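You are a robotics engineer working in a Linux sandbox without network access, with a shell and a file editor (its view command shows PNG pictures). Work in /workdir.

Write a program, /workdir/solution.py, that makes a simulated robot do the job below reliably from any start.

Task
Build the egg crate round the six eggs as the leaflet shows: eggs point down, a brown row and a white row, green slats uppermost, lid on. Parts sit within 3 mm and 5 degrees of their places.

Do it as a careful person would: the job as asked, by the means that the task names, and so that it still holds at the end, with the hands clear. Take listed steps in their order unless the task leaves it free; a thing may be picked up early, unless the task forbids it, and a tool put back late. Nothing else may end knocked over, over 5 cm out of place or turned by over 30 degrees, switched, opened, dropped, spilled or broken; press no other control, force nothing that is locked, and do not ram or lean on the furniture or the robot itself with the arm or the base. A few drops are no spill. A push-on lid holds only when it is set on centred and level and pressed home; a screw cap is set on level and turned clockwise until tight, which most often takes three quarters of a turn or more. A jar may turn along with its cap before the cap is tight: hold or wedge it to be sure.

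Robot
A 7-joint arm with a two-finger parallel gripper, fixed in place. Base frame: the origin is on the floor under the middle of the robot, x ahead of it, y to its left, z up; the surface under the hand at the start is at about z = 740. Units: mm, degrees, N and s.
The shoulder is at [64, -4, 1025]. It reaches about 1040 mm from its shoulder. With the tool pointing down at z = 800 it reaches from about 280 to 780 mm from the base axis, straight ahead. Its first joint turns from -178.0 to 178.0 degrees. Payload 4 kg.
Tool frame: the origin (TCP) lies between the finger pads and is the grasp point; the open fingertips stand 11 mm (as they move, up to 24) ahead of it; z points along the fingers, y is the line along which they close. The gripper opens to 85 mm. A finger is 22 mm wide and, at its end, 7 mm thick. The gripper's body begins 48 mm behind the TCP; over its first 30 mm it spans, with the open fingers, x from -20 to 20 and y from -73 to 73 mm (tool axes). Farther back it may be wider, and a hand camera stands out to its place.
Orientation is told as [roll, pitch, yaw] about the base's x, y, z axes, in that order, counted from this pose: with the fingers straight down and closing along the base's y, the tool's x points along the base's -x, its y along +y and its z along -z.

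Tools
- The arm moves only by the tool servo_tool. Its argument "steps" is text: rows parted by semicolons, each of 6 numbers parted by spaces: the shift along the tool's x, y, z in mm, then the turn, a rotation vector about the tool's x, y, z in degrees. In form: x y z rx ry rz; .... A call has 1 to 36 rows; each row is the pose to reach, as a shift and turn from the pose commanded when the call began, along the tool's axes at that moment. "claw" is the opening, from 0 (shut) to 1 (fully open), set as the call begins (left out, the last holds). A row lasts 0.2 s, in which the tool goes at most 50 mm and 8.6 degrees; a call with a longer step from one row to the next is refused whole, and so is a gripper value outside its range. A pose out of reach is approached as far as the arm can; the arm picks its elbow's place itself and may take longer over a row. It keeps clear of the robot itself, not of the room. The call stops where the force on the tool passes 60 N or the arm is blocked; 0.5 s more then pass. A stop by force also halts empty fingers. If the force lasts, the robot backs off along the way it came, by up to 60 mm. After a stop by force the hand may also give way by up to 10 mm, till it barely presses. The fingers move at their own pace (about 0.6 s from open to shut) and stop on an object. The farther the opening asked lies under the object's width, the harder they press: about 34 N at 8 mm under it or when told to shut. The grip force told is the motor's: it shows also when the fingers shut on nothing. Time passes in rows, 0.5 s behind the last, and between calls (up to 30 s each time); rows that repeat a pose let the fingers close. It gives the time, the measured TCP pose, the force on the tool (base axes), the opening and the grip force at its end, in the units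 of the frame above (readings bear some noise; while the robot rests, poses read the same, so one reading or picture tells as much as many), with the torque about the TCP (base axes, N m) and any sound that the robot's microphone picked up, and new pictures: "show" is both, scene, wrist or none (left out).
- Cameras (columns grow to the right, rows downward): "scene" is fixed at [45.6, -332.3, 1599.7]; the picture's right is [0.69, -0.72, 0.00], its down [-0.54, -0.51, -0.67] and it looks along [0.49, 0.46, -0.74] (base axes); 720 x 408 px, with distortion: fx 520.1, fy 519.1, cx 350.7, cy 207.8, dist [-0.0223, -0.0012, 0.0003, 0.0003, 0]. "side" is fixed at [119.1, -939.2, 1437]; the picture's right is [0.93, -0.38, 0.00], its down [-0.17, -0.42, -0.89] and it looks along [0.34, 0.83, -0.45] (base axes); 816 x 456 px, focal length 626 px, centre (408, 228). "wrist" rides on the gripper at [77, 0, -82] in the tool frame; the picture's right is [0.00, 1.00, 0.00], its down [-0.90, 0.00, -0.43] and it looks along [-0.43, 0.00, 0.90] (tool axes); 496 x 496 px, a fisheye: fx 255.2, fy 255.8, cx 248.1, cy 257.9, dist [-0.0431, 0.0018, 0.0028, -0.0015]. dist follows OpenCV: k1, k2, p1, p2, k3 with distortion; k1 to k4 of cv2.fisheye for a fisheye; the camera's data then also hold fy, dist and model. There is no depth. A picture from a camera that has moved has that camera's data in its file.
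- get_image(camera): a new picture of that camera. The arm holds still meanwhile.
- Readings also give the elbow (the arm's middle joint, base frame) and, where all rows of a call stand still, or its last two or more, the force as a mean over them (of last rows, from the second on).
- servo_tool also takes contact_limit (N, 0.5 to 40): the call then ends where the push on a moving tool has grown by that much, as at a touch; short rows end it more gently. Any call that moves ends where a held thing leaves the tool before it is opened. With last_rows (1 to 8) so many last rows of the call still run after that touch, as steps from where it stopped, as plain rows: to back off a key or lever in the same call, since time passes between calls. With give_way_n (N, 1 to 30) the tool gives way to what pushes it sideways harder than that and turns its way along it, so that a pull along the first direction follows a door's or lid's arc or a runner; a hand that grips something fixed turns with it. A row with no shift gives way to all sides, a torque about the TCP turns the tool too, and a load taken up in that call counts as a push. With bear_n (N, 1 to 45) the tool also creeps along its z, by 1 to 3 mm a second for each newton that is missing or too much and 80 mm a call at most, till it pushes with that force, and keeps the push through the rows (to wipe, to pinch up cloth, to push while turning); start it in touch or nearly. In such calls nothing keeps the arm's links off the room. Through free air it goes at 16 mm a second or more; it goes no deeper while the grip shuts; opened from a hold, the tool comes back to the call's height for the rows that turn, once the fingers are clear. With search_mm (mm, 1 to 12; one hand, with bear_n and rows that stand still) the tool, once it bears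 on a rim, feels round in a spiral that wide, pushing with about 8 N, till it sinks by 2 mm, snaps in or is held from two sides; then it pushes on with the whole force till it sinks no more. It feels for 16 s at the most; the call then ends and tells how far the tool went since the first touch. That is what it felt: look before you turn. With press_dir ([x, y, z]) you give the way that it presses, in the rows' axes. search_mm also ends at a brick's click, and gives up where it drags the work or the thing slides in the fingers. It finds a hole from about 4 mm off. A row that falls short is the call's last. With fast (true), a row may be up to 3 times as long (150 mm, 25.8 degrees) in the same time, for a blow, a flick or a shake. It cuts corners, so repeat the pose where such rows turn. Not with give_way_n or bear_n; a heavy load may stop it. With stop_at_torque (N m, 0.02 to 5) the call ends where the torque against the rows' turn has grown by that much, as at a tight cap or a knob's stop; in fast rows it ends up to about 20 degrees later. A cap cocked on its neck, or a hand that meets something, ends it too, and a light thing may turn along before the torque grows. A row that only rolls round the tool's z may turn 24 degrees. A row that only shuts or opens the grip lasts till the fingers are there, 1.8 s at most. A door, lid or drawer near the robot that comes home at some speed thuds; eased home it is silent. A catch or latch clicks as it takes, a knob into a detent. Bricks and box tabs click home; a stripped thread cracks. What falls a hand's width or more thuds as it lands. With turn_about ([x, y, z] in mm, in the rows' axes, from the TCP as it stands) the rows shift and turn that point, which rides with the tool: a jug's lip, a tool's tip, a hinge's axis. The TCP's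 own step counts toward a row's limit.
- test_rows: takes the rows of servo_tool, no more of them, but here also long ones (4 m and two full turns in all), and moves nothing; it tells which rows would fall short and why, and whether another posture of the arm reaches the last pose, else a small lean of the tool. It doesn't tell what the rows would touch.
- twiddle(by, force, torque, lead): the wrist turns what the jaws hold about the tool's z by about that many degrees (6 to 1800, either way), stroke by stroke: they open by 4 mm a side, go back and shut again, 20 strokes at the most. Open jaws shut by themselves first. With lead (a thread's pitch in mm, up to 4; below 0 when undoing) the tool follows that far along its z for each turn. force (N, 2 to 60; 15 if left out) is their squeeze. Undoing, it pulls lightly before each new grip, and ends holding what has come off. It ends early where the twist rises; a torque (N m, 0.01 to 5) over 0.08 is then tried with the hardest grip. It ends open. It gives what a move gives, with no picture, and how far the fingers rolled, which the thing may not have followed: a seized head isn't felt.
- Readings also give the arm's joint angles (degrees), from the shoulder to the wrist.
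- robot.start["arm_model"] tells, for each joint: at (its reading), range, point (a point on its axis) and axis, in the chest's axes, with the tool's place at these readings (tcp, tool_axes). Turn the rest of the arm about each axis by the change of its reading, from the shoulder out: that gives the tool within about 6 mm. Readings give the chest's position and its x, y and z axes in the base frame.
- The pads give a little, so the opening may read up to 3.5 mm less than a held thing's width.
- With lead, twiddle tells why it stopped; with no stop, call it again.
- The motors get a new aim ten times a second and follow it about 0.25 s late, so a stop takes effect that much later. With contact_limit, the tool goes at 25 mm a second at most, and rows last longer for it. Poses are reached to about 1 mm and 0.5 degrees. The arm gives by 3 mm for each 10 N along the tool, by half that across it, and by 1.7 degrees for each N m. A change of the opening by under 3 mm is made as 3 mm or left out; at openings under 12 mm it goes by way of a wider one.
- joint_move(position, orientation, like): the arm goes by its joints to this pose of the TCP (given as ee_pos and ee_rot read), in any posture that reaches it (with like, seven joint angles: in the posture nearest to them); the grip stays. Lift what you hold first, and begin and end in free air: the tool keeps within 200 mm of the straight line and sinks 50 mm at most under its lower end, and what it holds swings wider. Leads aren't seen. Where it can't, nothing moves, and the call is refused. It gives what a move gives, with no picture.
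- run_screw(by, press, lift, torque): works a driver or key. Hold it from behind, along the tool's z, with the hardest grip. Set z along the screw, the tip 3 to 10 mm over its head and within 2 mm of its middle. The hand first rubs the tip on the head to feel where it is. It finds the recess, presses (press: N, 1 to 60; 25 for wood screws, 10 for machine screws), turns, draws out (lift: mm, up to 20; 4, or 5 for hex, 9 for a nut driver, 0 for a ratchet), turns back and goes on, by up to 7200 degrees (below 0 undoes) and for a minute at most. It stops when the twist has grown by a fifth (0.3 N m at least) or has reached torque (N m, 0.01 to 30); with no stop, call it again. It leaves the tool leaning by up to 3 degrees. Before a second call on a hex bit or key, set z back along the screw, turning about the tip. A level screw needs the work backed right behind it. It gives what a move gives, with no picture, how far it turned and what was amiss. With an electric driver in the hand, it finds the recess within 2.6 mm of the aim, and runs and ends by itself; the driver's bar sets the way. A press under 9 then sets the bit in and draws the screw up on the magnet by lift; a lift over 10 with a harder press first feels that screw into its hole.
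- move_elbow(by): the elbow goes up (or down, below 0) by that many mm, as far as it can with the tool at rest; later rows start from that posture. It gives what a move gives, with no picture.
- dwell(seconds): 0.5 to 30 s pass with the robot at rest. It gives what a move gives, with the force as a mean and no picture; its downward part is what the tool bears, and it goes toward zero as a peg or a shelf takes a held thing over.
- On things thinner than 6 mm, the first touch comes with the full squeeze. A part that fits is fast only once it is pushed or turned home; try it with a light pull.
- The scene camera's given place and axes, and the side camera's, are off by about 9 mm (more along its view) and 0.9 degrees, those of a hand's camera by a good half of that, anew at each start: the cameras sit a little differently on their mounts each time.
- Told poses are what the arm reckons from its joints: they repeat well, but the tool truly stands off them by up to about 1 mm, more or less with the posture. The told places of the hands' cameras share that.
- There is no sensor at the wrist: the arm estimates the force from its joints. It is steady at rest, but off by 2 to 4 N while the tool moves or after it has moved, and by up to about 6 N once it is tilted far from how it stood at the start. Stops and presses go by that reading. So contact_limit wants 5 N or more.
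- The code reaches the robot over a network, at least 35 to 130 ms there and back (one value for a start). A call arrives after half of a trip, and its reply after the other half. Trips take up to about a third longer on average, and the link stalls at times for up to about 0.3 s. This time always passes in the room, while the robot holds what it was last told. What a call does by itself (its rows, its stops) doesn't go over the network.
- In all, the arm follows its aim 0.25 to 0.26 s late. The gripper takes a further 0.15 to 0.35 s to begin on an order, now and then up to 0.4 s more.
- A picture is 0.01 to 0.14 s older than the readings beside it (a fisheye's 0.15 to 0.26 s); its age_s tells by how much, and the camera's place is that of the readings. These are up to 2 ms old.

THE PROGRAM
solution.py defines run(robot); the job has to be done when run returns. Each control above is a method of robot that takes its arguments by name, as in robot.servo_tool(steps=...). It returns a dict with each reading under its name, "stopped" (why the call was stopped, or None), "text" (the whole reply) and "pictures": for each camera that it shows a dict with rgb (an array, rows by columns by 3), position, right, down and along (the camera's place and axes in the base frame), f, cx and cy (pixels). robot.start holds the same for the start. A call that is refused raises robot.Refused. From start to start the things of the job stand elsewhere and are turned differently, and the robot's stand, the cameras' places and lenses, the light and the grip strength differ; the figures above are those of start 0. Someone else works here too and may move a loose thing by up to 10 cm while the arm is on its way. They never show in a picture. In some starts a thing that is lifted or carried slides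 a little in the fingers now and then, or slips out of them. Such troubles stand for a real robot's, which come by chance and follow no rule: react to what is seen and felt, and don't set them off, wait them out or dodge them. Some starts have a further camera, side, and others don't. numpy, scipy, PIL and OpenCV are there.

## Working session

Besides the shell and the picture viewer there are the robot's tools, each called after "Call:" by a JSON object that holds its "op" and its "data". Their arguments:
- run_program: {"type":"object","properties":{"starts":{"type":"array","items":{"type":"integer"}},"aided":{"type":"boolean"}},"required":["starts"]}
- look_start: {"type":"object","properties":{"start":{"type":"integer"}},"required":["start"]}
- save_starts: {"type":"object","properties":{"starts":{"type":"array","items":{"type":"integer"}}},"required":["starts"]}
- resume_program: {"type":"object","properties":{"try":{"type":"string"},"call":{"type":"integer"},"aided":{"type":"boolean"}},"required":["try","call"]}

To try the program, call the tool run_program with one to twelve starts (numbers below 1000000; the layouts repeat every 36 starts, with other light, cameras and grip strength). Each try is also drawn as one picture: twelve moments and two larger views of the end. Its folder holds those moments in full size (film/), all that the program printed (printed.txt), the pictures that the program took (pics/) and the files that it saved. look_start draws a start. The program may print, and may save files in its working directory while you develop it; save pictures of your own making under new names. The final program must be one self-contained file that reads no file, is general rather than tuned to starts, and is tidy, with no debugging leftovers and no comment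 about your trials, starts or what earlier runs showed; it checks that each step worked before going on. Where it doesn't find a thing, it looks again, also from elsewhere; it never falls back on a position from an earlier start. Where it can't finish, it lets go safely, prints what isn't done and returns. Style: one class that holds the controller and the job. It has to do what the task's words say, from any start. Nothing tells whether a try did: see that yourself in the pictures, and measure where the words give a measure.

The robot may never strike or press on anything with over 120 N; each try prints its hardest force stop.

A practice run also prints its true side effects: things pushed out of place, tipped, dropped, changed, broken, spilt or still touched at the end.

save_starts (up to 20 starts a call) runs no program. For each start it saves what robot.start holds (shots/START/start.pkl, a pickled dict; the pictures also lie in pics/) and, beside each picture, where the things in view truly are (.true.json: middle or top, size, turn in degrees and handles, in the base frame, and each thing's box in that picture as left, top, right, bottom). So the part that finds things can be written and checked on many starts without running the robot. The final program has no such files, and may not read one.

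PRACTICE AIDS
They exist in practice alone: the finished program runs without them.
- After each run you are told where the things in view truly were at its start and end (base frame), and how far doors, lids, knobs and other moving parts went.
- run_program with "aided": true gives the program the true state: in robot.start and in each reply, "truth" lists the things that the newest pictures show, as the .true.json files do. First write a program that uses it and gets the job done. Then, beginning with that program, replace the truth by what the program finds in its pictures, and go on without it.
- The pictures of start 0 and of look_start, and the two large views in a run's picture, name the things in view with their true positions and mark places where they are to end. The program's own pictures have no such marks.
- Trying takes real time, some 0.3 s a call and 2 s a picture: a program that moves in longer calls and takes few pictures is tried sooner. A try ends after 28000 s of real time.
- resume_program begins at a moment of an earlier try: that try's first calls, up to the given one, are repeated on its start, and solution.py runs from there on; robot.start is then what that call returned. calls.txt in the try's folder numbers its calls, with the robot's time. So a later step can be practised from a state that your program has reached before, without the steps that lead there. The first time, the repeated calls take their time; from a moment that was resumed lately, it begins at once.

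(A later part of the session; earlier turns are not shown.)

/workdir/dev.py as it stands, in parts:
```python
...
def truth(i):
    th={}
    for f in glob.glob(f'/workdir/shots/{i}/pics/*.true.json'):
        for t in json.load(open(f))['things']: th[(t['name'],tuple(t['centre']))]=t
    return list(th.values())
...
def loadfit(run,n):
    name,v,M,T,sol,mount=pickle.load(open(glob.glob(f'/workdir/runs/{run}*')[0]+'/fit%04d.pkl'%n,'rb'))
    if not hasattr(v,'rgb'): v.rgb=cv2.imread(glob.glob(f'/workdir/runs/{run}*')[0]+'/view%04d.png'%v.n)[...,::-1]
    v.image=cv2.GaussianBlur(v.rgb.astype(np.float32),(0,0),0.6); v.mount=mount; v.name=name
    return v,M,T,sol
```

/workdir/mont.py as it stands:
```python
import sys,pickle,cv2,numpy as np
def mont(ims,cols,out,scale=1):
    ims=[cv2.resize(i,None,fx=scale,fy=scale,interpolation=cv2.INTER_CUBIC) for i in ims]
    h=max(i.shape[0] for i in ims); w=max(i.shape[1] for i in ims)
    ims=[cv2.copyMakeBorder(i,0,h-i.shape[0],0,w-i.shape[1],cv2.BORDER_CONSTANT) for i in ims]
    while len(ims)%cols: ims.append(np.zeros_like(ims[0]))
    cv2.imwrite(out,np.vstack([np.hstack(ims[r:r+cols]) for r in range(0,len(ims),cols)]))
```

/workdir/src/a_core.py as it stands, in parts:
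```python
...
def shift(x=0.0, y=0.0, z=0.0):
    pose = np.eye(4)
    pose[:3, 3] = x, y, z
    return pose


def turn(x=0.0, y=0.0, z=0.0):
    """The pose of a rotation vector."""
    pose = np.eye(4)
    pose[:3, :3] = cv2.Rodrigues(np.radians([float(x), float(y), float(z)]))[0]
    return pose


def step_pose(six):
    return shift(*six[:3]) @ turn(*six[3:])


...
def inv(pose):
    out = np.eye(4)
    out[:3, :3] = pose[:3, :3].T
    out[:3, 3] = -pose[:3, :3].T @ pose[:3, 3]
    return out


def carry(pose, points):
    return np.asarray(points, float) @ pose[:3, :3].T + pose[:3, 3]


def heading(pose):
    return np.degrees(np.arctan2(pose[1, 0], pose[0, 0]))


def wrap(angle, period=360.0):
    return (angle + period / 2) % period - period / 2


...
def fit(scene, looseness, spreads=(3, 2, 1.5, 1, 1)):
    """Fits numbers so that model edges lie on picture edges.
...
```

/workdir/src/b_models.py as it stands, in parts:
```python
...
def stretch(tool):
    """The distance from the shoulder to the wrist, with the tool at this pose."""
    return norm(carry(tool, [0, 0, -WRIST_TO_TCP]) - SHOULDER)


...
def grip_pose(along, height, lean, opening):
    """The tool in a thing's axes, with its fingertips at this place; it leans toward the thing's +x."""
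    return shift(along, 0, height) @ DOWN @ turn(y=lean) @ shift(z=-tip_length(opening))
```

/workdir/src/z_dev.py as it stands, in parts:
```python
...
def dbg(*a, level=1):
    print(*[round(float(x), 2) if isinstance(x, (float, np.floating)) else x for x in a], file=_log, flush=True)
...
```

```bash
cd /workdir; ls runs; grep -E 'TRIAL|=====|down|TRUTH|STOPPED|sweep|calib' runs/010_start4/dbg.txt | cut -c1-200 | head -230
```

```text
003_start0
004_start0
005_start0
006_start0
007_start1
007_start2
007_start3
007_start4
007_start5
007_start6
008_start4
009_start4
010_start4
sweep frame [636. 236. 740.] -90.0 0.39
sweep frame [638.99 240.05 740.  ] -90.41 0.4
sweep frame [638.06 238.96 740.  ] -90.48 0.47
sweep frame [642.56 240.83 740.  ] -90.19 0.39
sweep frame [642.1  241.34 740.  ] -90.6 0.45
sweep frame [638.03 244.19 740.  ] -90.26 0.49
sweep frame [638.96 244.15 740.  ] -90.21 0.47
calib [-0.13  2.14 -4.15  0.55 -0.69  0.05  2.11 -4.39 -0.51 -0.49] rms [0.26 0.13 0.2  0.24 0.38 0.27]
sweep short rack [560.    28.   739.49] -88.58 0.44
sweep long rack [484.   476.   739.49] -93.27 0.49
===== long divider
  TRUTH long divider off [-0.63  0.03  0.14] tilt 1 w 4.0
  TRUTH long divider off [-0.45 -0.63 -0.44] tilt 0 w 4.0
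  TRUTH long divider off [-0.57 -0.01  0.02] tilt 0 w 4.0
TRIAL long divider (0, 0, 0.01, 0) x 0.07 y -0.10 ends -0.07 -0.13 True calls 4
  TRUTH long divider off [-0.46  0.07  0.3 ] tilt 0 w 4.0
TRIAL long divider (0, 0.5, 0, 0) x -0.57 y 0.57 ends 0.84 0.30 True calls 6
  TRUTH long divider off [-0.92  0.52  0.29] tilt 0 w 4.0
TRIAL long divider (0, -0.5, 0.3, 0) x 0.03 y -0.75 ends -0.57 -0.93 True calls 2
  TRUTH long divider off [-1.2   0.09 -0.27] tilt 0 w 4.0
TRIAL long divider (0, 1, -0.3, 0) x 0.03 y 1.11 ends 0.39 1.82 True calls 8
  TRUTH long divider off [-0.62  0.48  0.32] tilt 0 w 4.0
TRIAL long divider (0, -1.3, 0.2, 0) x 0.08 y -0.80 ends -0.18 -1.42 True calls 4
  TRUTH long divider off [0.09 0.02 0.74] tilt 0 w 4.0
TRIAL long divider (0, 0.3, 0.6, 0) x -0.14 y 0.12 ends 0.85 -0.61 True calls 6
  TRUTH long divider off [-0.05  0.51  0.63] tilt 0 w 4.0
TRIAL long divider (0, 0, 0.01, 2) x -0.12 y 0.34 ends -0.13 0.81 True calls 3
  TRUTH long divider off [0.39 0.92 0.72] tilt 0 w 4.0
TRIAL long divider (0, 0.5, 0, 2) x 0.34 y 0.77 ends 0.68 0.86 True calls 7
  TRUTH long divider off [ 0.37 -0.17  0.61] tilt 0 w 4.0
TRIAL long divider (0, -0.5, 0.3, 2) x -0.01 y -0.18 ends 0.34 -0.71 True calls 3
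  TRUTH long divider off [-0.    0.17  0.44] tilt 1 w 4.0
TRIAL long divider (0, 1, -0.3, 2) x -0.26 y 0.42 ends 0.28 0.55 True calls 9
  TRUTH long divider off [-0.56  0.4   0.01] tilt 2 w 4.0
TRIAL long divider (0, -1.3, 0.2, 2) x -0.62 y -1.49 ends -1.13 -1.85 True calls 6
  TRUTH long divider off [ 1.42 -0.21  1.24] tilt 5 w 4.0
TRIAL long divider (0, 0.3, 0.6, 2) x 0.08 y 0.06 ends 0.97 -0.84 True calls 3
  TRUTH long divider off [1.57 0.43 1.45] tilt 5 w 4.0
TRIAL long divider (1.8, 0, 0, 0) x 1.56 y -0.43 ends -0.22 -0.63 True calls 2
  TRUTH long divider off [ 1.33 -0.07  0.87] tilt 5 w 4.0
TRIAL long divider (0, 0, 0, 0) x 0.02 y -0.06 ends 0.06 -0.19 True calls 2
down False [-0.43  0.44  5.43  0.17  0.31  0.09] [-5.0, -1.2, 9.5]
===== cross divider
  TRUTH cross divider off [ 0.52 -0.09  0.51] tilt 0 w 4.0
  TRUTH cross divider off [-0.16 -0.21  0.21] tilt 0 w 4.0
  TRUTH cross divider off [-0.28 -0.78  0.03] tilt 0 w 4.0
TRIAL cross divider (0, 0, 0.01, 0) x -0.50 y -0.33 ends -0.24 -0.43 True calls 2
  TRUTH cross divider off [-0.88 -0.11  0.48] tilt 0 w 4.0
TRIAL cross divider (0.8, 0, 0, 0) x 1.44 y -0.19 ends -0.19 -0.19 True calls 2
  TRUTH cross divider off [-0.58 -0.33  0.28] tilt 0 w 4.0
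TRIAL cross divider (0, 0.6, 0.3, 0) x 0.01 y 0.10 ends 0.05 0.14 True calls 3
  TRUTH cross divider off [-0.39  0.12  0.44] tilt 0 w 4.0
TRIAL cross divider (-1, -1, -0.3, 0) x -1.11 y -0.40 ends -0.78 -0.03 True calls 3
  TRUTH cross divider off [-0.97  0.44  0.43] tilt 0 w 4.0
TRIAL cross divider (1.6, 0.5, 0.2, 0) x 1.58 y 0.82 ends 1.24 0.39 True calls 4
  TRUTH cross divider off [-0.47 -0.32  0.52] tilt 0 w 4.0
TRIAL cross divider (0, 0, 0.01, 2.5) x 0.16 y 0.10 ends 0.24 -0.03 True calls 3
  TRUTH cross divider off [-0.98  0.42  0.52] tilt 0 w 4.0
TRIAL cross divider (0.8, 0, 0, 2.5) x 0.91 y -0.28 ends -0.17 -0.39 True calls 3
  TRUTH cross divider off [-0.73 -0.09  0.44] tilt 0 w 4.0
TRIAL cross divider (0, 0.6, 0.3, 2.5) x 0.15 y 0.66 ends 0.63 0.69 True calls 3
  TRUTH cross divider off [-0.48 -0.01  0.19] tilt 0 w 4.0
TRIAL cross divider (-1, -1, -0.3, 2.5) x -0.90 y -1.55 ends -1.69 -1.41 True calls 3
  TRUTH cross divider off [-0.81 -0.37  0.22] tilt 0 w 4.0
TRIAL cross divider (1.6, 0.5, 0.2, 2.5) x 1.46 y 0.78 ends 1.08 0.49 True calls 5
  TRUTH cross divider off [-0.77 -0.18  0.36] tilt 0 w 4.0
TRIAL cross divider (0, 0, 0, 0) x -0.36 y 0.12 ends 0.26 -0.02 True calls 2
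down False [-0.31 -0.38 -0.05 -0.    0.1   0.15] [-1.6, 1.5, 2.4]
===== long plain slat
  TRUTH long slat off [-1.12  0.3  -2.83] tilt 3 w 5.9
  TRUTH long slat off [-1.16 -0.7  -2.89] tilt 2 w 5.9
  TRUTH long slat off [-0.99 -0.04 -2.56] tilt 2 w 5.9
TRIAL long plain slat (0.7, 0, 0, 0) x 0.51 y -0.05 ends 0.21 -0.31 True calls 4
  TRUTH long slat off [-0.6   0.26 -2.75] tilt 3 w 5.9
TRIAL long plain slat (-1, 0, 0, 0) x -0.93 y 0.17 ends 0.13 0.20 True calls 2
  TRUTH long slat off [-0.77  0.2  -2.14] tilt 3 w 5.9
TRIAL long plain slat (0, 0.7, 0.3, 0) x -0.01 y 0.70 ends 1.10 0.30 True calls 7
  TRUTH long slat off [-0.76 -0.06 -2.24] tilt 3 w 5.9
TRIAL long plain slat (0, -1.1, 0, 0) x 0.30 y -1.24 ends -1.22 -1.27 True calls 2
  TRUTH long slat off [-0.69  0.68 -2.04] tilt 3 w 5.9
TRIAL long plain slat (-1, -1, -0.3, 0) x -0.68 y -0.88 ends -1.31 -0.45 True calls 3
  TRUTH long slat off [-0.42  0.2  -1.83] tilt 3 w 5.9
TRIAL long plain slat (1.6, 0.5, 0.2, 0) x 1.03 y 0.60 ends 0.92 0.28 True calls 4
  TRUTH long slat off [-0.66  0.04 -2.72] tilt 3 w 5.9
TRIAL long plain slat (0, 0, 0, 0) x -0.14 y 0.35 ends 0.28 0.42 True calls 2
down False [ 0.14  0.36  1.82 -0.02  0.77  0.05] [-2.3, 0.1, 4.5]
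===== short plain slat
  TRUTH short slat off [-0.43  0.52 -0.14] tilt 1 w 5.9
  TRUTH short slat off [-0.46 -0.13  0.04] tilt 1 w 5.9
  TRUTH short slat off [-1.12 -0.35 -0.27] tilt 1 w 5.9
TRIAL short plain slat (1, 0, 0, 0) x 0.97 y -0.17 ends -0.12 -0.21 True calls 2
  TRUTH short slat off [-0.62 -0.11  0.43] tilt 0 w 5.9
TRIAL short plain slat (0, 1, 0.3, 0) x 0.29 y 1.59 ends 2.06 1.11 True calls 3
  TRUTH short slat off [-0.43  0.07 -0.05] tilt 0 w 5.9
TRIAL short plain slat (-1, -1, -0.3, 0) x -1.47 y -0.75 ends -1.30 -0.20 True calls 3
  TRUTH short slat off [-0.68 -0.73 -0.46] tilt 0 w 5.9
TRIAL short plain slat (1.8, 0.5, 0.2, 0) x 1.81 y 0.88 ends 1.28 0.47 True calls 3
  TRUTH short slat off [-0.95 -0.36 -0.37] tilt 0 w 5.9
TRIAL short plain slat (0, 0, 0, 0) x -0.00 y 0.73 ends 0.56 0.90 True calls 2
down False [-0.3  -0.06  1.43  0.19  0.11 -0.18] [-3.6, 0.7, 4.0]
```

```bash
cd /workdir; awk '/===== long divider/,/===== cross/' runs/010_start4/dbg.txt | grep -v '^move' | cut -c1-190 | head -150
```

```text
===== long divider
  fit 10 view 13 long rack [-0.    0.34  0.5   0.01 -0.   -0.02] share 0.89/1059
  fit 11 view 13 long divider [ 0.02  0.19  0.   -0.   -0.    0.07] share 0.95/131
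gripped 4.0 32.9 [ 0.38  0.41 -0.34 -0.1   0.21  0.07]
  TRUTH long divider off [-0.63  0.03  0.14] tilt 1 w 4.0
  fit 12 view 14 long divider [ 0.    0.29  0.01  0.01  0.   -0.09] share 0.69/86
  TRUTH long divider off [-0.45 -0.63 -0.44] tilt 0 w 4.0
  fit 13 view 15 frame [ 0.32  0.23  0.12  0.01  0.01 -0.07] share 0.87/476
  fit 14 view 15 long divider [ 0.3  -0.07 -0.   -0.   -0.01  0.01] share 0.69/85
  TRUTH long divider off [-0.57 -0.01  0.02] tilt 0 w 4.0
  fit 15 view 16 frame [-0.05  0.   -0.21 -0.01 -0.03  0.11] share 0.81/503
  fit 16 view 16 long divider [-0.21 -0.25  0.01 -0.01  0.01  0.25] share 0.53/76
work 9.5 at [-0.24  0.16  2.92 -0.    0.41  0.08] F [-1.0, 0.1, 3.7] [0.3, 0.09, 0.12]
wiggled 10.59
work 6.6 at [-0.13  0.2   0.4  -0.1   0.11  0.01] F [-2.1, 1.0, 0.0] [0.04, -0.14, -0.11]
work 6 at [-0.13  0.2   1.09 -0.1   0.11  0.01] F [-2.1, 0.9, -0.1] [0.05, -0.14, -0.1]
TRIAL long divider (0, 0, 0.01, 0) x 0.07 y -0.10 ends -0.07 -0.13 True calls 4
  TRUTH long divider off [-0.46  0.07  0.3 ] tilt 0 w 4.0
  fit 17 view 17 frame [-0.91  0.17 -0.08  0.01 -0.   -0.32] share 0.81/498
  fit 18 view 17 long divider [-0.04  0.13  0.01  0.    0.   -0.16] share 0.64/76
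work 9.5 at [-0.85  0.64  2.99 -0.    0.21  0.16] F [-1.9, -0.2, 3.3] [0.35, -0.04, -0.05]
wiggled 12.49
work 8.5 at [-0.65  0.6   4.    0.1   0.21  0.23] F [-1.9, 0.6, 5.2] [0.16, -0.17, 0.01]
wiggled 10.58
work 6.6 at [-0.37  0.17  0.5  -0.1   0.11  0.19] F [-1.3, 0.9, -1.4] [0.17, -0.12, -0.07]
work 6 at [-0.27  0.07 -0.32 -0.1   0.11  0.19] F [-1.3, 1.9, -1.2] [0.04, -0.13, -0.04]
TRIAL long divider (0, 0.5, 0, 0) x -0.57 y 0.57 ends 0.84 0.30 True calls 6
  TRUTH long divider off [-0.92  0.52  0.29] tilt 0 w 4.0
  fit 19 view 18 frame [-1.2   0.56 -0.04 -0.   -0.01 -0.04] share 0.81/491
  fit 20 view 18 long divider [ 0.01 -0.03  0.   -0.    0.   -0.1 ] share 0.68/76
work 9.5 at [ 0.03 -0.11 -0.12  0.19 -0.29 -0.25] F [-1.2, 1.0, -0.1] [0.16, -0.01, -0.1]
work 6 at [-0.35  0.28 -0.01  0.19 -0.19 -0.25] F [-1.6, 0.8, -1.5] [0.12, -0.13, -0.1]
TRIAL long divider (0, -0.5, 0.3, 0) x 0.03 y -0.75 ends -0.57 -0.93 True calls 2
  TRUTH long divider off [-1.2   0.09 -0.27] tilt 0 w 4.0
  fit 21 view 19 frame [-0.11 -0.27  0.2   0.01  0.   -0.03] share 0.82/510
  fit 22 view 19 long divider [-0.49 -0.21 -0.01 -0.01  0.   -0.05] share 0.57/85
work 9.5 at [-0.12  0.97  2.91 -0.01  0.01 -0.22] F [-2.1, -0.1, 5.5] [0.06, -0.03, 0.04]
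wiggled 12.43
work 8.4 at [-0.55  0.26  4.1  -0.01  0.21 -0.12] F [-2.1, 1.2, 5.5] [-0.1, -0.09, 0.04]
wiggled 12.34
work 8.3 at [-1.12  0.29  4.    0.09  0.31  0.05] F [-3.3, 0.4, 6.8] [0.41, -0.08, 0.05]
wiggled 10.31
work 6.3 at [-0.13  0.32  0.29  0.09 -0.09 -0.05] F [-1.5, 0.0, -1.2] [0.29, -0.28, 0.16]
work 6 at [-0.2   0.22  0.71  0.09  0.01 -0.05] F [-1.4, 0.0, -1.2] [0.27, -0.28, 0.17]
TRIAL long divider (0, 1, -0.3, 0) x 0.03 y 1.11 ends 0.39 1.82 True calls 8
  TRUTH long divider off [-0.62  0.48  0.32] tilt 0 w 4.0
  fit 23 view 20 frame [-0.21  1.18  0.03  0.   -0.01 -0.33] share 0.83/509
  fit 24 view 20 long divider [-0.06  0.14 -0.01  0.   -0.   -0.03] share 0.82/76
work 9.5 at [-0.52  0.6   2.37 -0.01  0.01 -0.22] F [-1.6, 1.0, 4.9] [0.08, -0.27, -0.03]
wiggled 10.25
work 6.2 at [ 0.03 -0.33  0.   -0.2  -0.19 -0.17] F [-1.5, -0.1, -0.6] [0.23, -0.2, 0.09]
work 6 at [ 0.03 -0.23  0.45 -0.2  -0.19 -0.17] F [-1.6, -0.1, -0.5] [0.25, -0.18, 0.1]
TRIAL long divider (0, -1.3, 0.2, 0) x 0.08 y -0.80 ends -0.18 -1.42 True calls 4
  TRUTH long divider off [0.09 0.02 0.74] tilt 0 w 4.0
  fit 25 view 21 frame [-0.07 -1.66 -0.04  0.   -0.   -0.05] share 0.82/507
  fit 26 view 21 long divider [-0.05  0.04 -0.    0.   -0.   -0.08] share 0.61/77
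work 9.5 at [-0.28 -0.18  2.58 -0.2  -0.29 -0.1 ] F [-2.9, 0.7, 2.9] [0.07, -0.35, 0.04]
wiggled 12.1
work 8.1 at [-0.37 -0.15  3.98 -0.   -0.29 -0.05] F [-3.2, 0.2, 5.9] [0.02, -0.32, -0.04]
wiggled 10.5
work 6.5 at [ 0.48 -0.04  0.2  -0.   -0.09 -0.05] F [-0.8, 0.8, -1.3] [0.16, -0.02, 0.01]
work 6 at [ 0.38 -0.04  0.9  -0.   -0.09 -0.05] F [-0.8, 0.8, -1.3] [0.19, -0.02, 0.01]
TRIAL long divider (0, 0.3, 0.6, 0) x -0.14 y 0.12 ends 0.85 -0.61 True calls 6
  TRUTH long divider off [-0.05  0.51  0.63] tilt 0 w 4.0
  fit 27 view 22 frame [ 0.14 -0.37 -0.23  0.02 -0.01  0.54] share 0.83/503
  fit 28 view 22 long divider [ 0.01 -0.41 -0.   -0.01 -0.    0.19] share 0.47/88
work 12.4 at [-0.   -0.03 -0.21  0.07  0.01  0.17] F [-0.5, 0.7, 0.0] [0.09, -0.09, -0.1]
work 8.2 at [ 0.19 -0.03  0.01  0.07  0.01  0.17] F [-1.8, 1.2, 0.4] [-0.04, -0.27, -0.11]
work 6 at [-0.   -0.03 -0.21  0.07  0.01  0.17] F [-2.3, 1.4, -0.9] [0.1, -0.26, -0.18]
TRIAL long divider (0, 0, 0.01, 2) x -0.12 y 0.34 ends -0.13 0.81 True calls 3
  TRUTH long divider off [0.39 0.92 0.72] tilt 0 w 4.0
  fit 29 view 23 frame [-0.22  0.36  0.17 -0.    0.    0.05] share 0.79/510
  fit 30 view 23 long divider [-0.    0.37  0.    0.01  0.   -0.14] share 0.71/77
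work 12.4 at [ 0.22 -0.13  0.6  -0.11 -0.19 -0.06] F [-1.7, -1.1, 0.8] [0.27, -0.19, -0.12]
work 9.0 at [ 0.05 -0.14  3.88 -0.11 -0.39 -0.06] F [-3.2, -1.6, 6.1] [0.13, -0.17, -0.14]
wiggled 12.88
work 8.9 at [ 0.14  0.27  3.89 -0.11 -0.39 -0.06] F [-3.3, -1.2, 5.5] [0.14, -0.18, -0.13]
wiggled 10.99
work 7.0 at [ 0.59 -0.24 -0.37 -0.11 -0.09  0.04] F [-1.0, 0.1, -0.1] [0.11, -0.09, -0.02]
work 6 at [ 0.21 -0.05 -0.18 -0.11  0.01  0.04] F [-0.9, -0.1, 0.2] [0.21, -0.05, -0.01]
TRIAL long divider (0, 0.5, 0, 2) x 0.34 y 0.77 ends 0.68 0.86 True calls 7
  TRUTH long divider off [ 0.37 -0.17  0.61] tilt 0 w 4.0
  fit 31 view 24 frame [ 1.39  0.5   0.24  0.   -0.01  0.04] share 0.82/490
  fit 32 view 24 long divider [ 0.24 -0.07 -0.01 -0.   -0.01 -0.  ] share 0.76/76
work 12.4 at [ 0.01 -0.28 -0.42 -0.02  0.1   0.06] F [-1.5, 0.6, -1.3] [0.14, -0.3, -0.05]
work 8.0 at [ 0.1   0.2  -0.2   0.08  0.1  -0.06] F [-0.8, -0.1, -0.3] [0.29, -0.17, 0.02]
work 6 at [ 0.01  0.12 -0.53 -0.02  0.1   0.06] F [-0.3, 0.6, -1.3] [0.2, -0.05, -0.02]
TRIAL long divider (0, -0.5, 0.3, 2) x -0.01 y -0.18 ends 0.34 -0.71 True calls 3
  TRUTH long divider off [-0.    0.17  0.44] tilt 1 w 4.0
  fit 33 view 25 frame [-0.    0.08 -0.18 -0.   -0.    0.14] share 0.83/510
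  fit 34 view 25 long divider [-0.18 -0.42 -0.01 -0.02 -0.    0.22] share 0.57/86
work 12.4 at [-0.23 -0.46  1.1   0.07 -0.2   0.02] F [-2.8, 0.6, 2.0] [0.3, -0.11, -0.11]
work 9.5 at [-0.02 -0.54  2.89  0.07 -0.3  -0.08] F [-3.1, 1.4, 5.0] [-0.05, -0.09, -0.08]
wiggled 12.32
work 8.3 at [ 0.49  0.31  4.02  0.16 -0.1   0.1 ] F [-3.7, 1.2, 5.9] [-0.1, 0.01, 0.04]
wiggled 12.24
work 8.2 at [ 0.99  0.82  3.92  0.16 -0.1   0.1 ] F [-2.7, -0.9, 5.8] [0.27, -0.15, 0.07]
wiggled 11.12
work 7.1 at [ 0.99 -0.17 -0.75  0.06 -0.    0.22] F [-0.5, 0.9, -0.3] [-0.02, -0.12, -0.02]
work 6 at [ 0.31 -0.2  -0.34  0.16  0.1   0.2 ] F [-1.4, 1.0, -0.9] [0.13, -0.11, -0.04]
TRIAL long divider (0, 1, -0.3, 2) x -0.26 y 0.42 ends 0.28 0.55 True calls 9
  TRUTH long divider off [-0.56  0.4   0.01] tilt 2 w 4.0
  fit 35 view 26 frame [ 1.96  1.22  0.18  0.   -0.01 -0.19] share 0.80/509
  fit 36 view 26 long divider [-0.72  0.47 -0.01  0.02  0.   -0.19] share 0.64/82
work 12.4 at [ 0.39  0.15 -0.17 -0.12  0.3   0.07] F [-1.3, 0.7, -1.4] [0.12, -0.13, -0.06]
work 8.2 at [-0.05  0.39  3.14  0.08 -0.1   0.02] F [-2.5, -0.4, 4.1] [-0.03, -0.1, -0.11]
wiggled 10.31
work 6.3 at [-0.6  -0.02  2.08  0.08 -0.4   0.02] F [-2.3, 0.0, 4.1] [-0.04, -0.19, -0.1]
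wiggled 6.85
work 6 at [ 0.52 -0.58  0.66 -0.02 -0.2   0.05] F [-1.2, -0.2, 0.7] [0.22, -0.02, -0.01]
TRIAL long divider (0, -1.3, 0.2, 2) x -0.62 y -1.49 ends -1.13 -1.85 True calls 6
  TRUTH long divider off [ 1.42 -0.21  1.24] tilt 5 w 4.0
  fit 37 view 27 frame [ 0.56 -1.8  -0.39  0.    0.01 -0.19] share 0.82/509
  fit 38 view 27 long divider [-0.36  0.14 -0.01  0.    0.   -0.05] share 0.58/87
work 12.4 at [ 0.05 -0.27 -0.05 -0.02 -0.1  -0.01] F [-0.5, 0.4, -1.7] [0.28, -0.13, -0.06]
work 8.3 at [-0.05  0.23 -0.1  -0.02 -0.1  -0.01] F [-1.1, 1.7, 0.2] [0.01, -0.1, -0.03]
work 6 at [-0.05  0.23  0.92 -0.02 -0.3  -0.01] F [-0.6, 1.9, 1.6] [-0.1, -0.07, -0.02]
TRIAL long divider (0, 0.3, 0.6, 2) x 0.08 y 0.06 ends 0.97 -0.84 True calls 3
  TRUTH long divider off [1.57 0.43 1.45] tilt 5 w 4.0
  fit 39 view 28 frame [-0.13  0.31  0.11  0.01 -0.01  0.43] share 0.79/492
  fit 40 view 28 long divider [-0.18 -0.09  0.   -0.01  0.    0.06] share 0.65/82
work 9.5 at [-0.44 -0.43  0.08 -0.11  0.11  0.14] F [-0.7, 1.0, -0.8] [0.13, -0.16, 0.05]
work 6 at [-0.19 -0.03  0.41 -0.11  0.31  0.14] F [-1.4, 0.3, 0.6] [0.25, -0.24, -0.01]
TRIAL long divider (1.8, 0, 0, 0) x 1.56 y -0.43 ends -0.22 -0.63 True calls 2
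  TRUTH long divider off [ 1.33 -0.07  0.87] tilt 5 w 4.0
  fit 41 view 29 frame [ 0.11  0.1   0.08 -0.    0.01  0.07] share 0.81/493
  fit 42 view 29 long divider [-0.12 -0.03  0.01 -0.    0.   -0.01] share 0.65/84
work 9.5 at [-0.28 -0.06  0.27  0.17 -0.19  0.09] F [-0.8, 0.3, -0.8] [0.23, -0.22, -0.01]
work 6 at [-0.32  0.24  0.69  0.17  0.01  0.09] F [-2.3, 0.3, 1.1] [0.22, -0.27, 0.01]
TRIAL long divider (0, 0, 0, 0) x 0.02 y -0.06 ends 0.06 -0.19 True calls 2
down False [-0.43  0.44  5.43  0.17  0.31  0.09] [-5.0, -1.2, 9.5]
  fit 43 view 30 frame [-0.15  0.25 -0.17 -0.   -0.02  0.06] share 0.78/541
  fit 44 view 30 long divider [ 0.39 -0.13  0.01  0.04  0.02  0.48] share 0.81/138
===== cross divider
```

```bash
cd /workdir; awk '/===== long plain/,/===== short plain/' runs/010_start4/dbg.txt | cut -c1-190 | head -50; tail -22 runs/010_start4/dbg.txt | cut -c1-190; cat dev.py ov.py raw.py
```

```text
===== long plain slat
move [483.25 443.77 826.19] -95 err [ 0.06 -0.36 -0.2  -0.11 -0.05  0.03] st 562 t 441.4
  fit 74 view 46 long rack [0.76 0.3  0.12 0.03 0.01 0.06] share 0.83/1032
  fit 75 view 46 long plain slat [ 0.13 -0.02  0.    0.    0.    0.06] share 0.98/151
move [483.53 442.77 801.32] -94 err [ 0.21 -0.54 -0.45 -0.27 -0.14  0.03] st 558 t 442.6
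gripped 5.9 35.6 [ 0.17 -0.67  0.33 -0.13 -0.12  0.12]
move [483.54 442.83 831.32] -94 err [ 0.26  0.24 -0.22 -0.23 -0.12  0.12] st 563 t 448.3
  TRUTH long slat off [-1.12  0.3  -2.83] tilt 3 w 5.9
  fit 76 view 47 long plain slat [-0.01  0.15  0.    0.01 -0.   -0.17] share 0.64/123
move [698.89 205.58 877.29] -89 err [-0.95  0.59  0.46  0.25  0.1  -0.09] st 670 t 452.4
  TRUTH long slat off [-1.16 -0.7  -2.89] tilt 2 w 5.9
  fit 77 view 48 frame [ 0.92  0.72 -0.05 -0.02  0.    0.24] share 0.88/643
  fit 78 view 48 long plain slat [ 0.03 -0.41 -0.01 -0.02 -0.   -0.06] share 0.48/126
move [700.19 204.94 862.96] -88 err [-0.21  0.01  0.63  0.22  0.08  0.12] st 668 t 453.6
move [700.19 204.91 862.96] -88 err [-0.08  0.01  0.66  0.18  0.07  0.2 ] st 669 t 454.6
  TRUTH long slat off [-0.99 -0.04 -2.56] tilt 2 w 5.9
  fit 79 view 49 frame [-0.87 -0.09  0.05 -0.    0.   -0.32] share 0.88/594
  fit 80 view 49 long plain slat [ 0.02 -0.03 -0.   -0.   -0.   -0.03] share 0.53/126
move [699.9  204.74 858.47] -89 err [ 0.01  0.2   0.59  0.26  0.06 -0.13] st 667 t 455.8
work 59.2 at [-0.42 -0.04  0.37 -0.21 -0.01  0.18] F [-0.9, 0.2, 0.4] [0.18, 0.03, -0.03]
work 55.7 at [-0.49  0.    3.35 -0.11 -0.21  0.05] F [-2.3, 0.0, 4.7] [-0.02, 0.05, -0.07]
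wiggled 56.83
work 55.7 at [-0.09 -0.35 -0.07 -0.21  0.09  0.18] F [-2.2, -0.1, -1.7] [0.18, -0.28, -0.08]
TRIAL long plain slat (0.7, 0, 0, 0) x 0.51 y -0.05 ends 0.21 -0.31 True calls 4
move [699.91 205.49 863.03] -89 err [ 0.53 -0.2   0.79  0.22  0.05 -0.11] st 668 t 467.7
move [699.88 205.47 863.01] -89 err [-0.2   0.01  0.47  0.29  0.04 -0.09] st 668 t 468.7
  TRUTH long slat off [-0.6   0.26 -2.75] tilt 3 w 5.9
  fit 81 view 50 frame [ 0.67 -0.3  -0.32 -0.01 -0.02  0.2 ] share 0.89/588
  fit 82 view 50 long plain slat [ 0.02 -0.01 -0.    0.   -0.   -0.03] share 0.52/125
move [699.68 205.99 858.21] -88 err [-0.08  0.13  0.71 -0.13 -0.16  0.03] st 668 t 469.9
work 59.2 at [ 0.07  0.07 -0.54  0.09 -0.21 -0.02] F [-1.7, 0.1, 0.1] [0.22, -0.09, -0.09]
work 55.7 at [ 0.26 -0.34 -0.24  0.09 -0.21 -0.02] F [-1.1, 0.2, -1.7] [0.06, -0.29, 0.04]
TRIAL long plain slat (-1, 0, 0, 0) x -0.93 y 0.17 ends 0.13 0.20 True calls 2
move [699.72 204.99 862.69] -88 err [ 0.41  0.09  0.83 -0.11 -0.24  0.02] st 668 t 474.9
move [699.74 205.05 862.69] -88 err [ 0.44  0.07 -0.31 -0.1  -0.2   0.02] st 668 t 475.9
  TRUTH long slat off [-0.77  0.2  -2.14] tilt 3 w 5.9
  fit 83 view 51 frame [-0.26  0.21  0.14  0.01 -0.    0.1 ] share 0.88/601
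  fit 84 view 51 long plain slat [ 0.03 -0.04  0.   -0.   -0.   -0.02] share 0.56/125
move [700.94 205.47 858.39] -88 err [-0.04 -0.04 -0.13  0.02  0.13  0.03] st 669 t 477.1
work 59.2 at [-0.24 -0.09  1.24 -0.01 -0.01 -0.02] F [-1.9, 1.4, 1.0] [0.01, -0.34, -0.14]
wiggled 60.28
work 56.3 at [ 0.25 -0.02  3.78  0.09 -0.31 -0.05] F [-2.3, 1.7, 4.1] [-0.13, -0.2, -0.1]
wiggled 60.18
work 56.2 at [ 0.16  0.08  3.78  0.09 -0.31 -0.05] F [-1.6, 1.4, 4.6] [-0.17, -0.02, -0.03]
wiggled 57.5
work 55.7 at [-0.12 -0.5   0.19 -0.01  0.09 -0.02] F [-1.2, 1.8, -0.7] [0.04, -0.14, -0.08]
TRIAL long plain slat (0, 0.7, 0.3, 0) x -0.01 y 0.70 ends 1.10 0.30 True calls 7
move [700.03 205.38 862.84] -88 err [-0.17  0.16 -0.1  -0.01  0.11  0.21] st 668 t 501.7
move [700.05 205.45 862.88] -88 err [-0.12  0.04 -0.16 -0.01  0.09  0.18] st 669 t 502.7
  TRUTH long slat off [-0.76 -0.06 -2.24] tilt 3 w 5.9
move [628.24 325.19 863.49] -177 err [-0.32 -0.13 -0.1  -0.16  0.01  0.02] st 601 t 595.5
  TRUTH short slat off [-0.68 -0.73 -0.46] tilt 0 w 5.9
  fit 106 view 63 frame [-1.07  0.48 -0.11  0.03 -0.02 -0.49] share 0.87/611
  fit 107 view 63 short plain slat [ 0.01 -0.    0.01 -0.    0.    0.02] share 0.45/60
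move [627.66 325.77 858.8 ] -178 err [-0.17  0.27  0.37 -0.13  0.01 -0.28] st 599 t 596.7
work 59.2 at [-0.97  0.    1.59  0.09  0.11 -0.25] F [-1.2, 2.4, 2.4] [-0.24, -0.24, 0.06]
wiggled 57.98
work 55.7 at [-0.1   0.14 -0.32  0.19  0.01 -0.28] F [-1.5, 2.6, -0.6] [-0.2, -0.2, -0.18]
TRIAL short plain slat (1.8, 0.5, 0.2, 0) x 1.81 y 0.88 ends 1.28 0.47 True calls 3
move [629.39 326.41 863.35] -178 err [ 0.1  -0.28  0.5  -0.24  0.    0.04] st 602 t 607.7
move [629.42 326.35 863.28] -178 err [ 0.21 -0.34 -0.06 -0.11  0.    0.04] st 602 t 608.7
  TRUTH short slat off [-0.95 -0.36 -0.37] tilt 0 w 5.9
  fit 108 view 64 frame [ 0.32 -1.25  0.16  0.03 -0.01  0.08] share 0.84/548
  fit 109 view 64 short plain slat [-0.15  0.    0.   -0.    0.   -0.03] share 0.50/60
move [627.94 325.94 858.96] -178 err [-0.05  0.54 -0.06 -0.19  0.    0.13] st 600 t 609.8
work 59.2 at [ 0.09  0.46 -0.08  0.09  0.01 -0.16] F [-1.6, 1.5, -0.1] [0.15, -0.17, -0.08]
work 55.7 at [-0.01  0.63  0.12  0.19  0.01 -0.18] F [-1.9, 1.7, -0.5] [0.06, -0.16, -0.14]
TRIAL short plain slat (0, 0, 0, 0) x -0.00 y 0.73 ends 0.56 0.90 True calls 2
down False [-0.3  -0.06  1.43  0.19  0.11 -0.18] [-3.6, 0.7, 4.0]
move [627.85 325.96 838.76] -178 err [ 0.37 -0.72  0.06 -0.16  0.    0.11] st 596 t 621.4
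  fit 110 view 65 frame [-0.26 -0.13 -0.26  0.01  0.   -0.23] share 0.82/565
  fit 111 view 65 short plain slat [ 0.39 -0.35 -0.01  0.06  0.02 -0.04] share 0.81/88
import os; os.environ['OMP_NUM_THREADS']='1'
import pickle,json,glob,time
exec(open('/workdir/src/a_core.py').read()); exec(open('/workdir/src/b_models.py').read())
from mont import mont
np.set_printoptions(suppress=True,linewidth=170,precision=2)
DOWN=np.diag([-1.,1,-1,1])
def tool_of(pos,rpy):
    T=np.eye(4); T[:3,:3]=Rotation.from_euler('xyz',rpy,degrees=True).as_matrix(); T=T@DOWN; T[:3,3]=pos; return T
def mkview(pic,l=None):
    told=np.eye(4); A=np.array([pic['right'],pic['down'],pic['along']],float).T; u,_,v=np.linalg.svd(A); told[:3,:3]=u@v; told[:3,3]=pic['position']
    v=Record(image=cv2.GaussianBlur(pic['rgb'].astype(np.float32),(0,0),0.6),rgb=pic['rgb'],told=told,dist=np.array(pic['dist']),focal=np.array([pic['f'],pic['fy']]),centre=np.array([pic['cx'],pic['cy']]))
    if l: v.tool=tool_of(l['ee_pos'],l['ee_rot']); v.opening=l['grip']
    return v
def loadlog(p): return [mkview(l['pic'],l) for l in pickle.load(open(p+'/log.pkl','rb'))]
def truth(i):
    th={}
    for f in glob.glob(f'/workdir/shots/{i}/pics/*.true.json'):
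        for t in json.load(open(f))['things']: th[(t['name'],tuple(t['centre']))]=t
    return list(th.values())
def overlay(entries,scale=3,crop=None,spread=1):
    view=entries[0][0]
    im=cv2.resize(np.ascontiguousarray(view.rgb[...,::-1]),None,fx=scale,fy=scale,interpolation=cv2.INTER_CUBIC)
    allp=[]
    for e in entries:
        t=edge_tracks(*e,reach=3)
        if not len(t.index): continue
        o,w=best_edges(t,spread); allp.append(t.pixels)
        for p,oo,ww in zip(t.pixels,o,w):
            c=(0,255,0) if ww>0.5 and abs(oo)<0.8 else (255,128,0) if ww>0.5 else (0,0,255)
            cv2.circle(im,tuple(np.rint(((p+0.5)*scale-0.5)*16).astype(int)),20,c,-1,cv2.LINE_AA,4)
    if crop is None and allp:
        p=np.concatenate(allp); lo=np.maximum(p.min(0)-12,0); hi=p.max(0)+12; crop=(lo[0],lo[1],hi[0],hi[1])
    if crop is None: return im
    x0,y0,x1,y1=(int(c*scale) for c in crop)
    return im[y0:y1,x0:x1]
from collections import defaultdict
def groups(P,M,reach=5,spread=2,minn=12):
    G=defaultdict(list)
    for v,T,sol in P:
        t=edge_tracks(v,M,T,sol,reach); o,w=best_edges(t,spread)
        for k,i in enumerate(t.index):
            if w[k]<0.7: continue
            p=M.points[i]; a=int(np.abs(M.tangent[i]).argmax())
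            key=('ring',) if np.abs(M.out[i]).max()<0.9999 else ('xyz'[a],)+tuple(float(round(abs(p[j]),1)) for j in range(3) if j!=a)
            J=[((project(v,carry(T,p+0.1*e))-t.pixels[k])@t.across[k])/0.1 for e in (M.out[i],M.up[i])]
            G[key].append((J[0],J[1],o[k]))
    for key in sorted(G,key=str):
        A=np.array(G[key]); w=np.ones(len(A))
        if len(A)<minn: continue
        for _ in range(8):
            x=np.linalg.solve((A[:,:2].T*w)@A[:,:2]+np.eye(2)*.1,(A[:,:2].T*w)@A[:,2]); r=A[:,2]-A[:,:2]@x; w=1/(1+(r/.5)**2)**2
        print('  ',key,len(A),'out %.2f up %.2f'%tuple(x),'mad %.2f'%np.median(abs(r)))
def loadfit(run,n):
    name,v,M,T,sol,mount=pickle.load(open(glob.glob(f'/workdir/runs/{run}*')[0]+'/fit%04d.pkl'%n,'rb'))
    if not hasattr(v,'rgb'): v.rgb=cv2.imread(glob.glob(f'/workdir/runs/{run}*')[0]+'/view%04d.png'%v.n)[...,::-1]
    v.image=cv2.GaussianBlur(v.rgb.astype(np.float32),(0,0),0.6); v.mount=mount; v.name=name
    return v,M,T,sol
import sys
from dev import *
# ov.py run scale cols n[,n..] ...
run,scale,cols=sys.argv[1],float(sys.argv[2]),int(sys.argv[3])
mont([overlay([loadfit(run,int(n)) for n in a.rstrip('f').split(',')],scale,(0,0,496,420) if a.endswith('f') else None) for a in sys.argv[4:]],cols,'v/m.png')
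import sys
from dev import *
# raw.py run scale cols crop n n n
run,scale,cols=sys.argv[1],float(sys.argv[2]),int(sys.argv[3]); x0,y0,x1,y1=map(int,sys.argv[4].split(','))
mont([np.ascontiguousarray(loadfit(run,int(a))[0].rgb[y0:y1,x0:x1,::-1]) for a in sys.argv[5:]],cols,'v/m.png',scale)
```

```bash
cd /workdir; cat > r1.py <<'E'
from dev import *
for i in range(24):
    T=truth(i); f=[t for t in T if 'frame' in t['name']][0]
    F=shift(f['centre'][0],f['centre'][1],740)@turn(z=wrap(f['yaw']+90,180)-90)
    out=[]
    for al in (0,):
      for lean in (0,15,25,35):
        out.append(min(stretch(F@shift(0,60,88)@turn(z=s)@grip_pose(al,15,lean,6)) for s in (0,180)))
    out2=[min(stretch(F@shift(x,0,88)@turn(z=-90)@grip_pose(0,15,lean,6)) for lean in (15,)) for x in (-88,88)]
    eg=sorted({tuple(t['size']) for t in T if 'egg' in t['name'] and 'tray' not in t['name']})
    print(i,np.round(F[:2,3]),round(heading(F)),np.round(out),np.round(out2),eg[:3])
print([ (t['name'],t['centre'],t['size']) for t in truth(0)])
E
python3 r1.py
```

```text
0 [651. 237.] -87 [710. 688. 676. 669.] [610. 548.] [(43.0, 43.0, 56.0), (196.0, 140.0, 93.0)]
1 [610. 238.] -96 [669. 634. 614. 598.] [596. 502.] [(43.0, 43.0, 56.0), (196.0, 140.0, 93.0)]
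2 [652. 232.] -98 [705. 669. 649. 632.] [631. 537.] [(43.0, 43.0, 56.0), (196.0, 140.0, 93.0)]
3 [655. 249.] -115 [703. 645. 610. 578.] [678. 540.] [(43.0, 43.0, 56.0), (196.0, 140.0, 93.0)]
4 [639. 242.] -90 [700. 672. 658. 647.] [609. 535.] [(43.0, 43.0, 56.0), (196.0, 140.0, 93.0)]
5 [606. 230.] -97 [663. 626. 606. 590.] [591. 495.] [(43.0, 43.0, 56.0), (196.0, 140.0, 93.0)]
6 [665. 231.] -99 [716. 679. 659. 642.] [644. 548.] [(43.0, 43.0, 56.0), (196.0, 140.0, 93.0)]
7 [651. 241.] -101 [706. 665. 641. 622.] [641. 537.] [(43.0, 43.0, 56.0), (196.0, 140.0, 93.0)]
8 [616. 228.] -83 [676. 659. 651. 647.] [569. 518.] [(43.0, 43.0, 56.0), (196.0, 140.0, 93.0)]
9 [631. 241.] -86 [693. 671. 660. 653.] [594. 531.] [(43.0, 43.0, 56.0), (196.0, 140.0, 93.0)]
10 [616. 247.] -81 [683. 666. 659. 655.] [575. 525.] [(43.0, 43.0, 56.0), (196.0, 140.0, 93.0)]
11 [648. 235.] -103 [700. 657. 632. 611.] [640. 531.] [(43.0, 43.0, 56.0), (196.0, 140.0, 93.0)]
12 [631. 231.] -83 [691. 674. 666. 662.] [583. 532.] [(43.0, 43.0, 56.0), (196.0, 140.0, 93.0)]
13 [619. 241.] -89 [682. 655. 641. 631.] [591. 517.] [(43.0, 43.0, 56.0), (196.0, 140.0, 93.0)]
14 [605. 233.] -88 [666. 641. 629. 620.] [573. 503.] [(43.0, 43.0, 56.0), (196.0, 140.0, 93.0)]
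15 [658. 253.] -100 [717. 676. 652. 633.] [652. 548.] [(43.0, 43.0, 56.0), (196.0, 140.0, 93.0)]
16 [672. 224.] -87 [725. 705. 695. 689.] [621. 564.] [(43.0, 43.0, 56.0), (196.0, 140.0, 93.0)]
17 [622. 238.] -75 [687. 679. 677. 679.] [564. 537.] [(43.0, 43.0, 56.0), (196.0, 140.0, 93.0)]
18 [625. 229.] -95 [681. 648. 630. 616.] [601. 514.] [(43.0, 43.0, 56.0), (196.0, 140.0, 93.0)]
19 [684. 233.] -85 [740. 722. 713. 708.] [632. 580.] [(43.0, 43.0, 56.0), (196.0, 140.0, 93.0)]
20 [634. 238.] -102 [688. 646. 621. 601.] [628. 520.] [(43.0, 43.0, 56.0), (196.0, 140.0, 93.0)]
21 [679. 241.] -78 [739. 729. 726. 726.] [618. 587.] [(43.0, 43.0, 56.0), (196.0, 140.0, 93.0)]
22 [686. 249.] -80 [748. 735. 730. 727.] [632. 592.] [(43.0, 43.0, 56.0), (196.0, 140.0, 93.0)]
23 [615. 228.] -95 [671. 638. 620. 606.] [593. 504.] [(43.0, 43.0, 56.0), (196.0, 140.0, 93.0)]
[('egg crate frame', [651.0, 237.0, 786.0], [196.0, 140.0, 93.0]), ('long slat', [541.0, 463.0, 763.0], [165.0, 6.0, 30.0]), ('short slat', [548.0, 38.0, 763.0], [109.0, 6.0, 30.0]), ('long slat', [585.0, 464.0, 763.0], [165.0, 6.0, 30.0]), ('short slat', [592.0, 41.0, 763.0], [109.0, 6.0, 30.0]), ('long slat', [629.0, 465.0, 763.0], [165.0, 6.0, 30.0]), ('short slat', [636.0, 44.0, 763.0], [109.0, 6.0, 30.0]), ('long slat', [673.0, 467.0, 763.0], [165.0, 6.0, 30.0]), ('short slat', [680.0, 47.0, 763.0], [109.0, 6.0, 30.0]), ('long divider', [716.0, 468.0, 762.0], [166.0, 4.0, 28.0]), ('cross divider', [724.0, 51.0, 762.0], [110.0, 4.0, 28.0]), ('cross divider', [768.0, 54.0, 762.0], [110.0, 4.0, 28.0]), ('brown egg', [502.0, -154.0, 776.0], [43.0, 43.0, 56.0]), ('brown egg', [568.0, -117.0, 776.0], [43.0, 43.0, 56.0]), ('brown egg', [635.0, -80.0, 776.0], [43.0, 43.0, 56.0]), ('white egg', [540.0, -221.0, 776.0], [43.0,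 43.0, 56.0])]
```

```bash
cd /workdir; cat > r2.py <<'E'
from dev import *
import re,sys
run=sys.argv[1]
log=open(glob.glob(f'runs/{run}*')[0]+'/dbg.txt').read().split('\n')
tr=None
for l in log:
    if 'TRUTH' in l: tr=l.strip()
    m=re.match(r'\s+fit (\d+) view \d+ (.*(slat|divider)) \[',l)
    if m and tr:
        v,M,T,sol=loadfit(run,int(m[1]))
        tcp=inv(v.mount); pivot=shift(*(inv(T)@tcp)[:3,3])
        mv=lambda x: T@pivot@step_pose(x)@inv(pivot)
        r=fit(lambda x:[(v,M,mv(x),sol)],(3,0.5,3,0.2,3,0.3),(6,4,3,2,1.5,1,1))
        c=np.array([0,0,15.]); d=carry(inv(T)@mv(r.numbers),c)-c
        print(m[1],tr[6:60],'| centre',d,'pitch %.1f'%r.numbers[4],'err',r.errors[[0,2,4]],'share %.2f'%r.shares[0]); tr=None
E
python3 r2.py 010 | awk 'NR%2==1'; python3 ov.py 010 2 4 76f 80f 42f 109f
```

```text
12 long divider off [-0.63  0.03  0.14] tilt 1 w 4.0 | centre [-0.42  0.05 -0.47] pitch -0.7 err [0.85 2.35 1.93] share 0.74
16 long divider off [-0.57 -0.01  0.02] tilt 0 w 4.0 | centre [-0.37  0.01 -0.51] pitch -0.4 err [0.75 2.34 1.96] share 0.67
20 long divider off [-0.92  0.52  0.29] tilt 0 w 4.0 | centre [-0.28 -0.04 -0.39] pitch -0.5 err [0.73 2.3  1.91] share 0.70
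24 long divider off [-0.62  0.48  0.32] tilt 0 w 4.0 | centre [-0.45 -0.   -1.64] pitch -1.5 err [0.75 2.39 1.83] share 0.84
28 long divider off [-0.05  0.51  0.63] tilt 0 w 4.0 | centre [ 0.09 -0.05 -0.75] pitch -0.6 err [0.73 2.37 1.91] share 0.46
32 long divider off [ 0.37 -0.17  0.61] tilt 0 w 4.0 | centre [-2.12 -0.   -0.17] pitch 0.3 err [0.68 2.31 1.89] share 0.69
36 long divider off [-0.56  0.4   0.01] tilt 2 w 4.0 | centre [-0.91  0.02 -0.08] pitch 0.3 err [0.66 2.31 1.87] share 0.69
40 long divider off [1.57 0.43 1.45] tilt 5 w 4.0 | centre [-1.28  0.02  1.92] pitch 2.1 err [0.7  2.29 1.92] share 0.68
47 cross divider off [ 0.52 -0.09  0.51] tilt 0 w 4.0 | centre [ 0.68  0.08 -0.46] pitch -0.5 err [1.81 2.78 2.52] share 0.51
51 cross divider off [-0.28 -0.78  0.03] tilt 0 w 4.0 | centre [ 0.17 -0.03  0.35] pitch 0.0 err [1.54 2.7  2.43] share 0.61
55 cross divider off [-0.58 -0.33  0.28] tilt 0 w 4.0 | centre [ 0.3  -0.01  1.02] pitch 0.5 err [1.38 2.63 2.33] share 0.75
59 cross divider off [-0.97  0.44  0.43] tilt 0 w 4.0 | centre [0.17 0.01 0.6 ] pitch 0.3 err [1.45 2.66 2.38] share 0.65
63 cross divider off [-0.98  0.42  0.52] tilt 0 w 4.0 | centre [0.15 0.01 0.49] pitch 0.2 err [1.36 2.6  2.31] share 0.78
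67 cross divider off [-0.48 -0.01  0.19] tilt 0 w 4.0 | centre [0.13 0.01 0.45] pitch 0.2 err [1.5  2.73 2.4 ] share 0.59
71 cross divider off [-0.77 -0.18  0.36] tilt 0 w 4.0 | centre [0.27 0.01 0.93] pitch 0.4 err [1.36 2.6  2.32] share 0.79
78 long slat off [-1.16 -0.7  -2.89] tilt 2 w 5.9 | centre [ 1.31  0.02 -2.16] pitch -1.5 err [1.42 2.69 1.68] share 0.59
82 long slat off [-0.6   0.26 -2.75] tilt 3 w 5.9 | centre [ 1.68  0.02 -1.43] pitch -1.0 err [1.29 2.72 1.46] share 0.59
86 long slat off [-0.76 -0.06 -2.24] tilt 3 w 5.9 | centre [ 1.38  0.11 -1.91] pitch -1.3 err [1.33 2.67 1.59] share 0.67
90 long slat off [-0.42  0.2  -1.83] tilt 3 w 5.9 | centre [ 0.76  0.08 -2.72] pitch -2.3 err [1.55 2.6  1.92] share 0.67
97 short slat off [-0.43  0.52 -0.14] tilt 1 w 5.9 | centre [ 0.03 -0.01 -0.03] pitch -0.0 err [0.51 2.22 2.51] share 0.88
101 short slat off [-1.12 -0.35 -0.27] tilt 1 w 5.9 | centre [-0.1  -0.01  0.49] pitch 0.4 err [0.48 2.41 2.51] share 0.46
105 short slat off [-0.43  0.07 -0.05] tilt 0 w 5.9 | centre [-0.08 -0.03  0.42] pitch 0.4 err [0.44 2.4  2.51] share 0.48
109 short slat off [-0.95 -0.36 -0.37] tilt 0 w 5.9 | centre [-0.03 -0.02  0.11] pitch 0.1 err [0.44 2.41 2.48] share 0.50
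```

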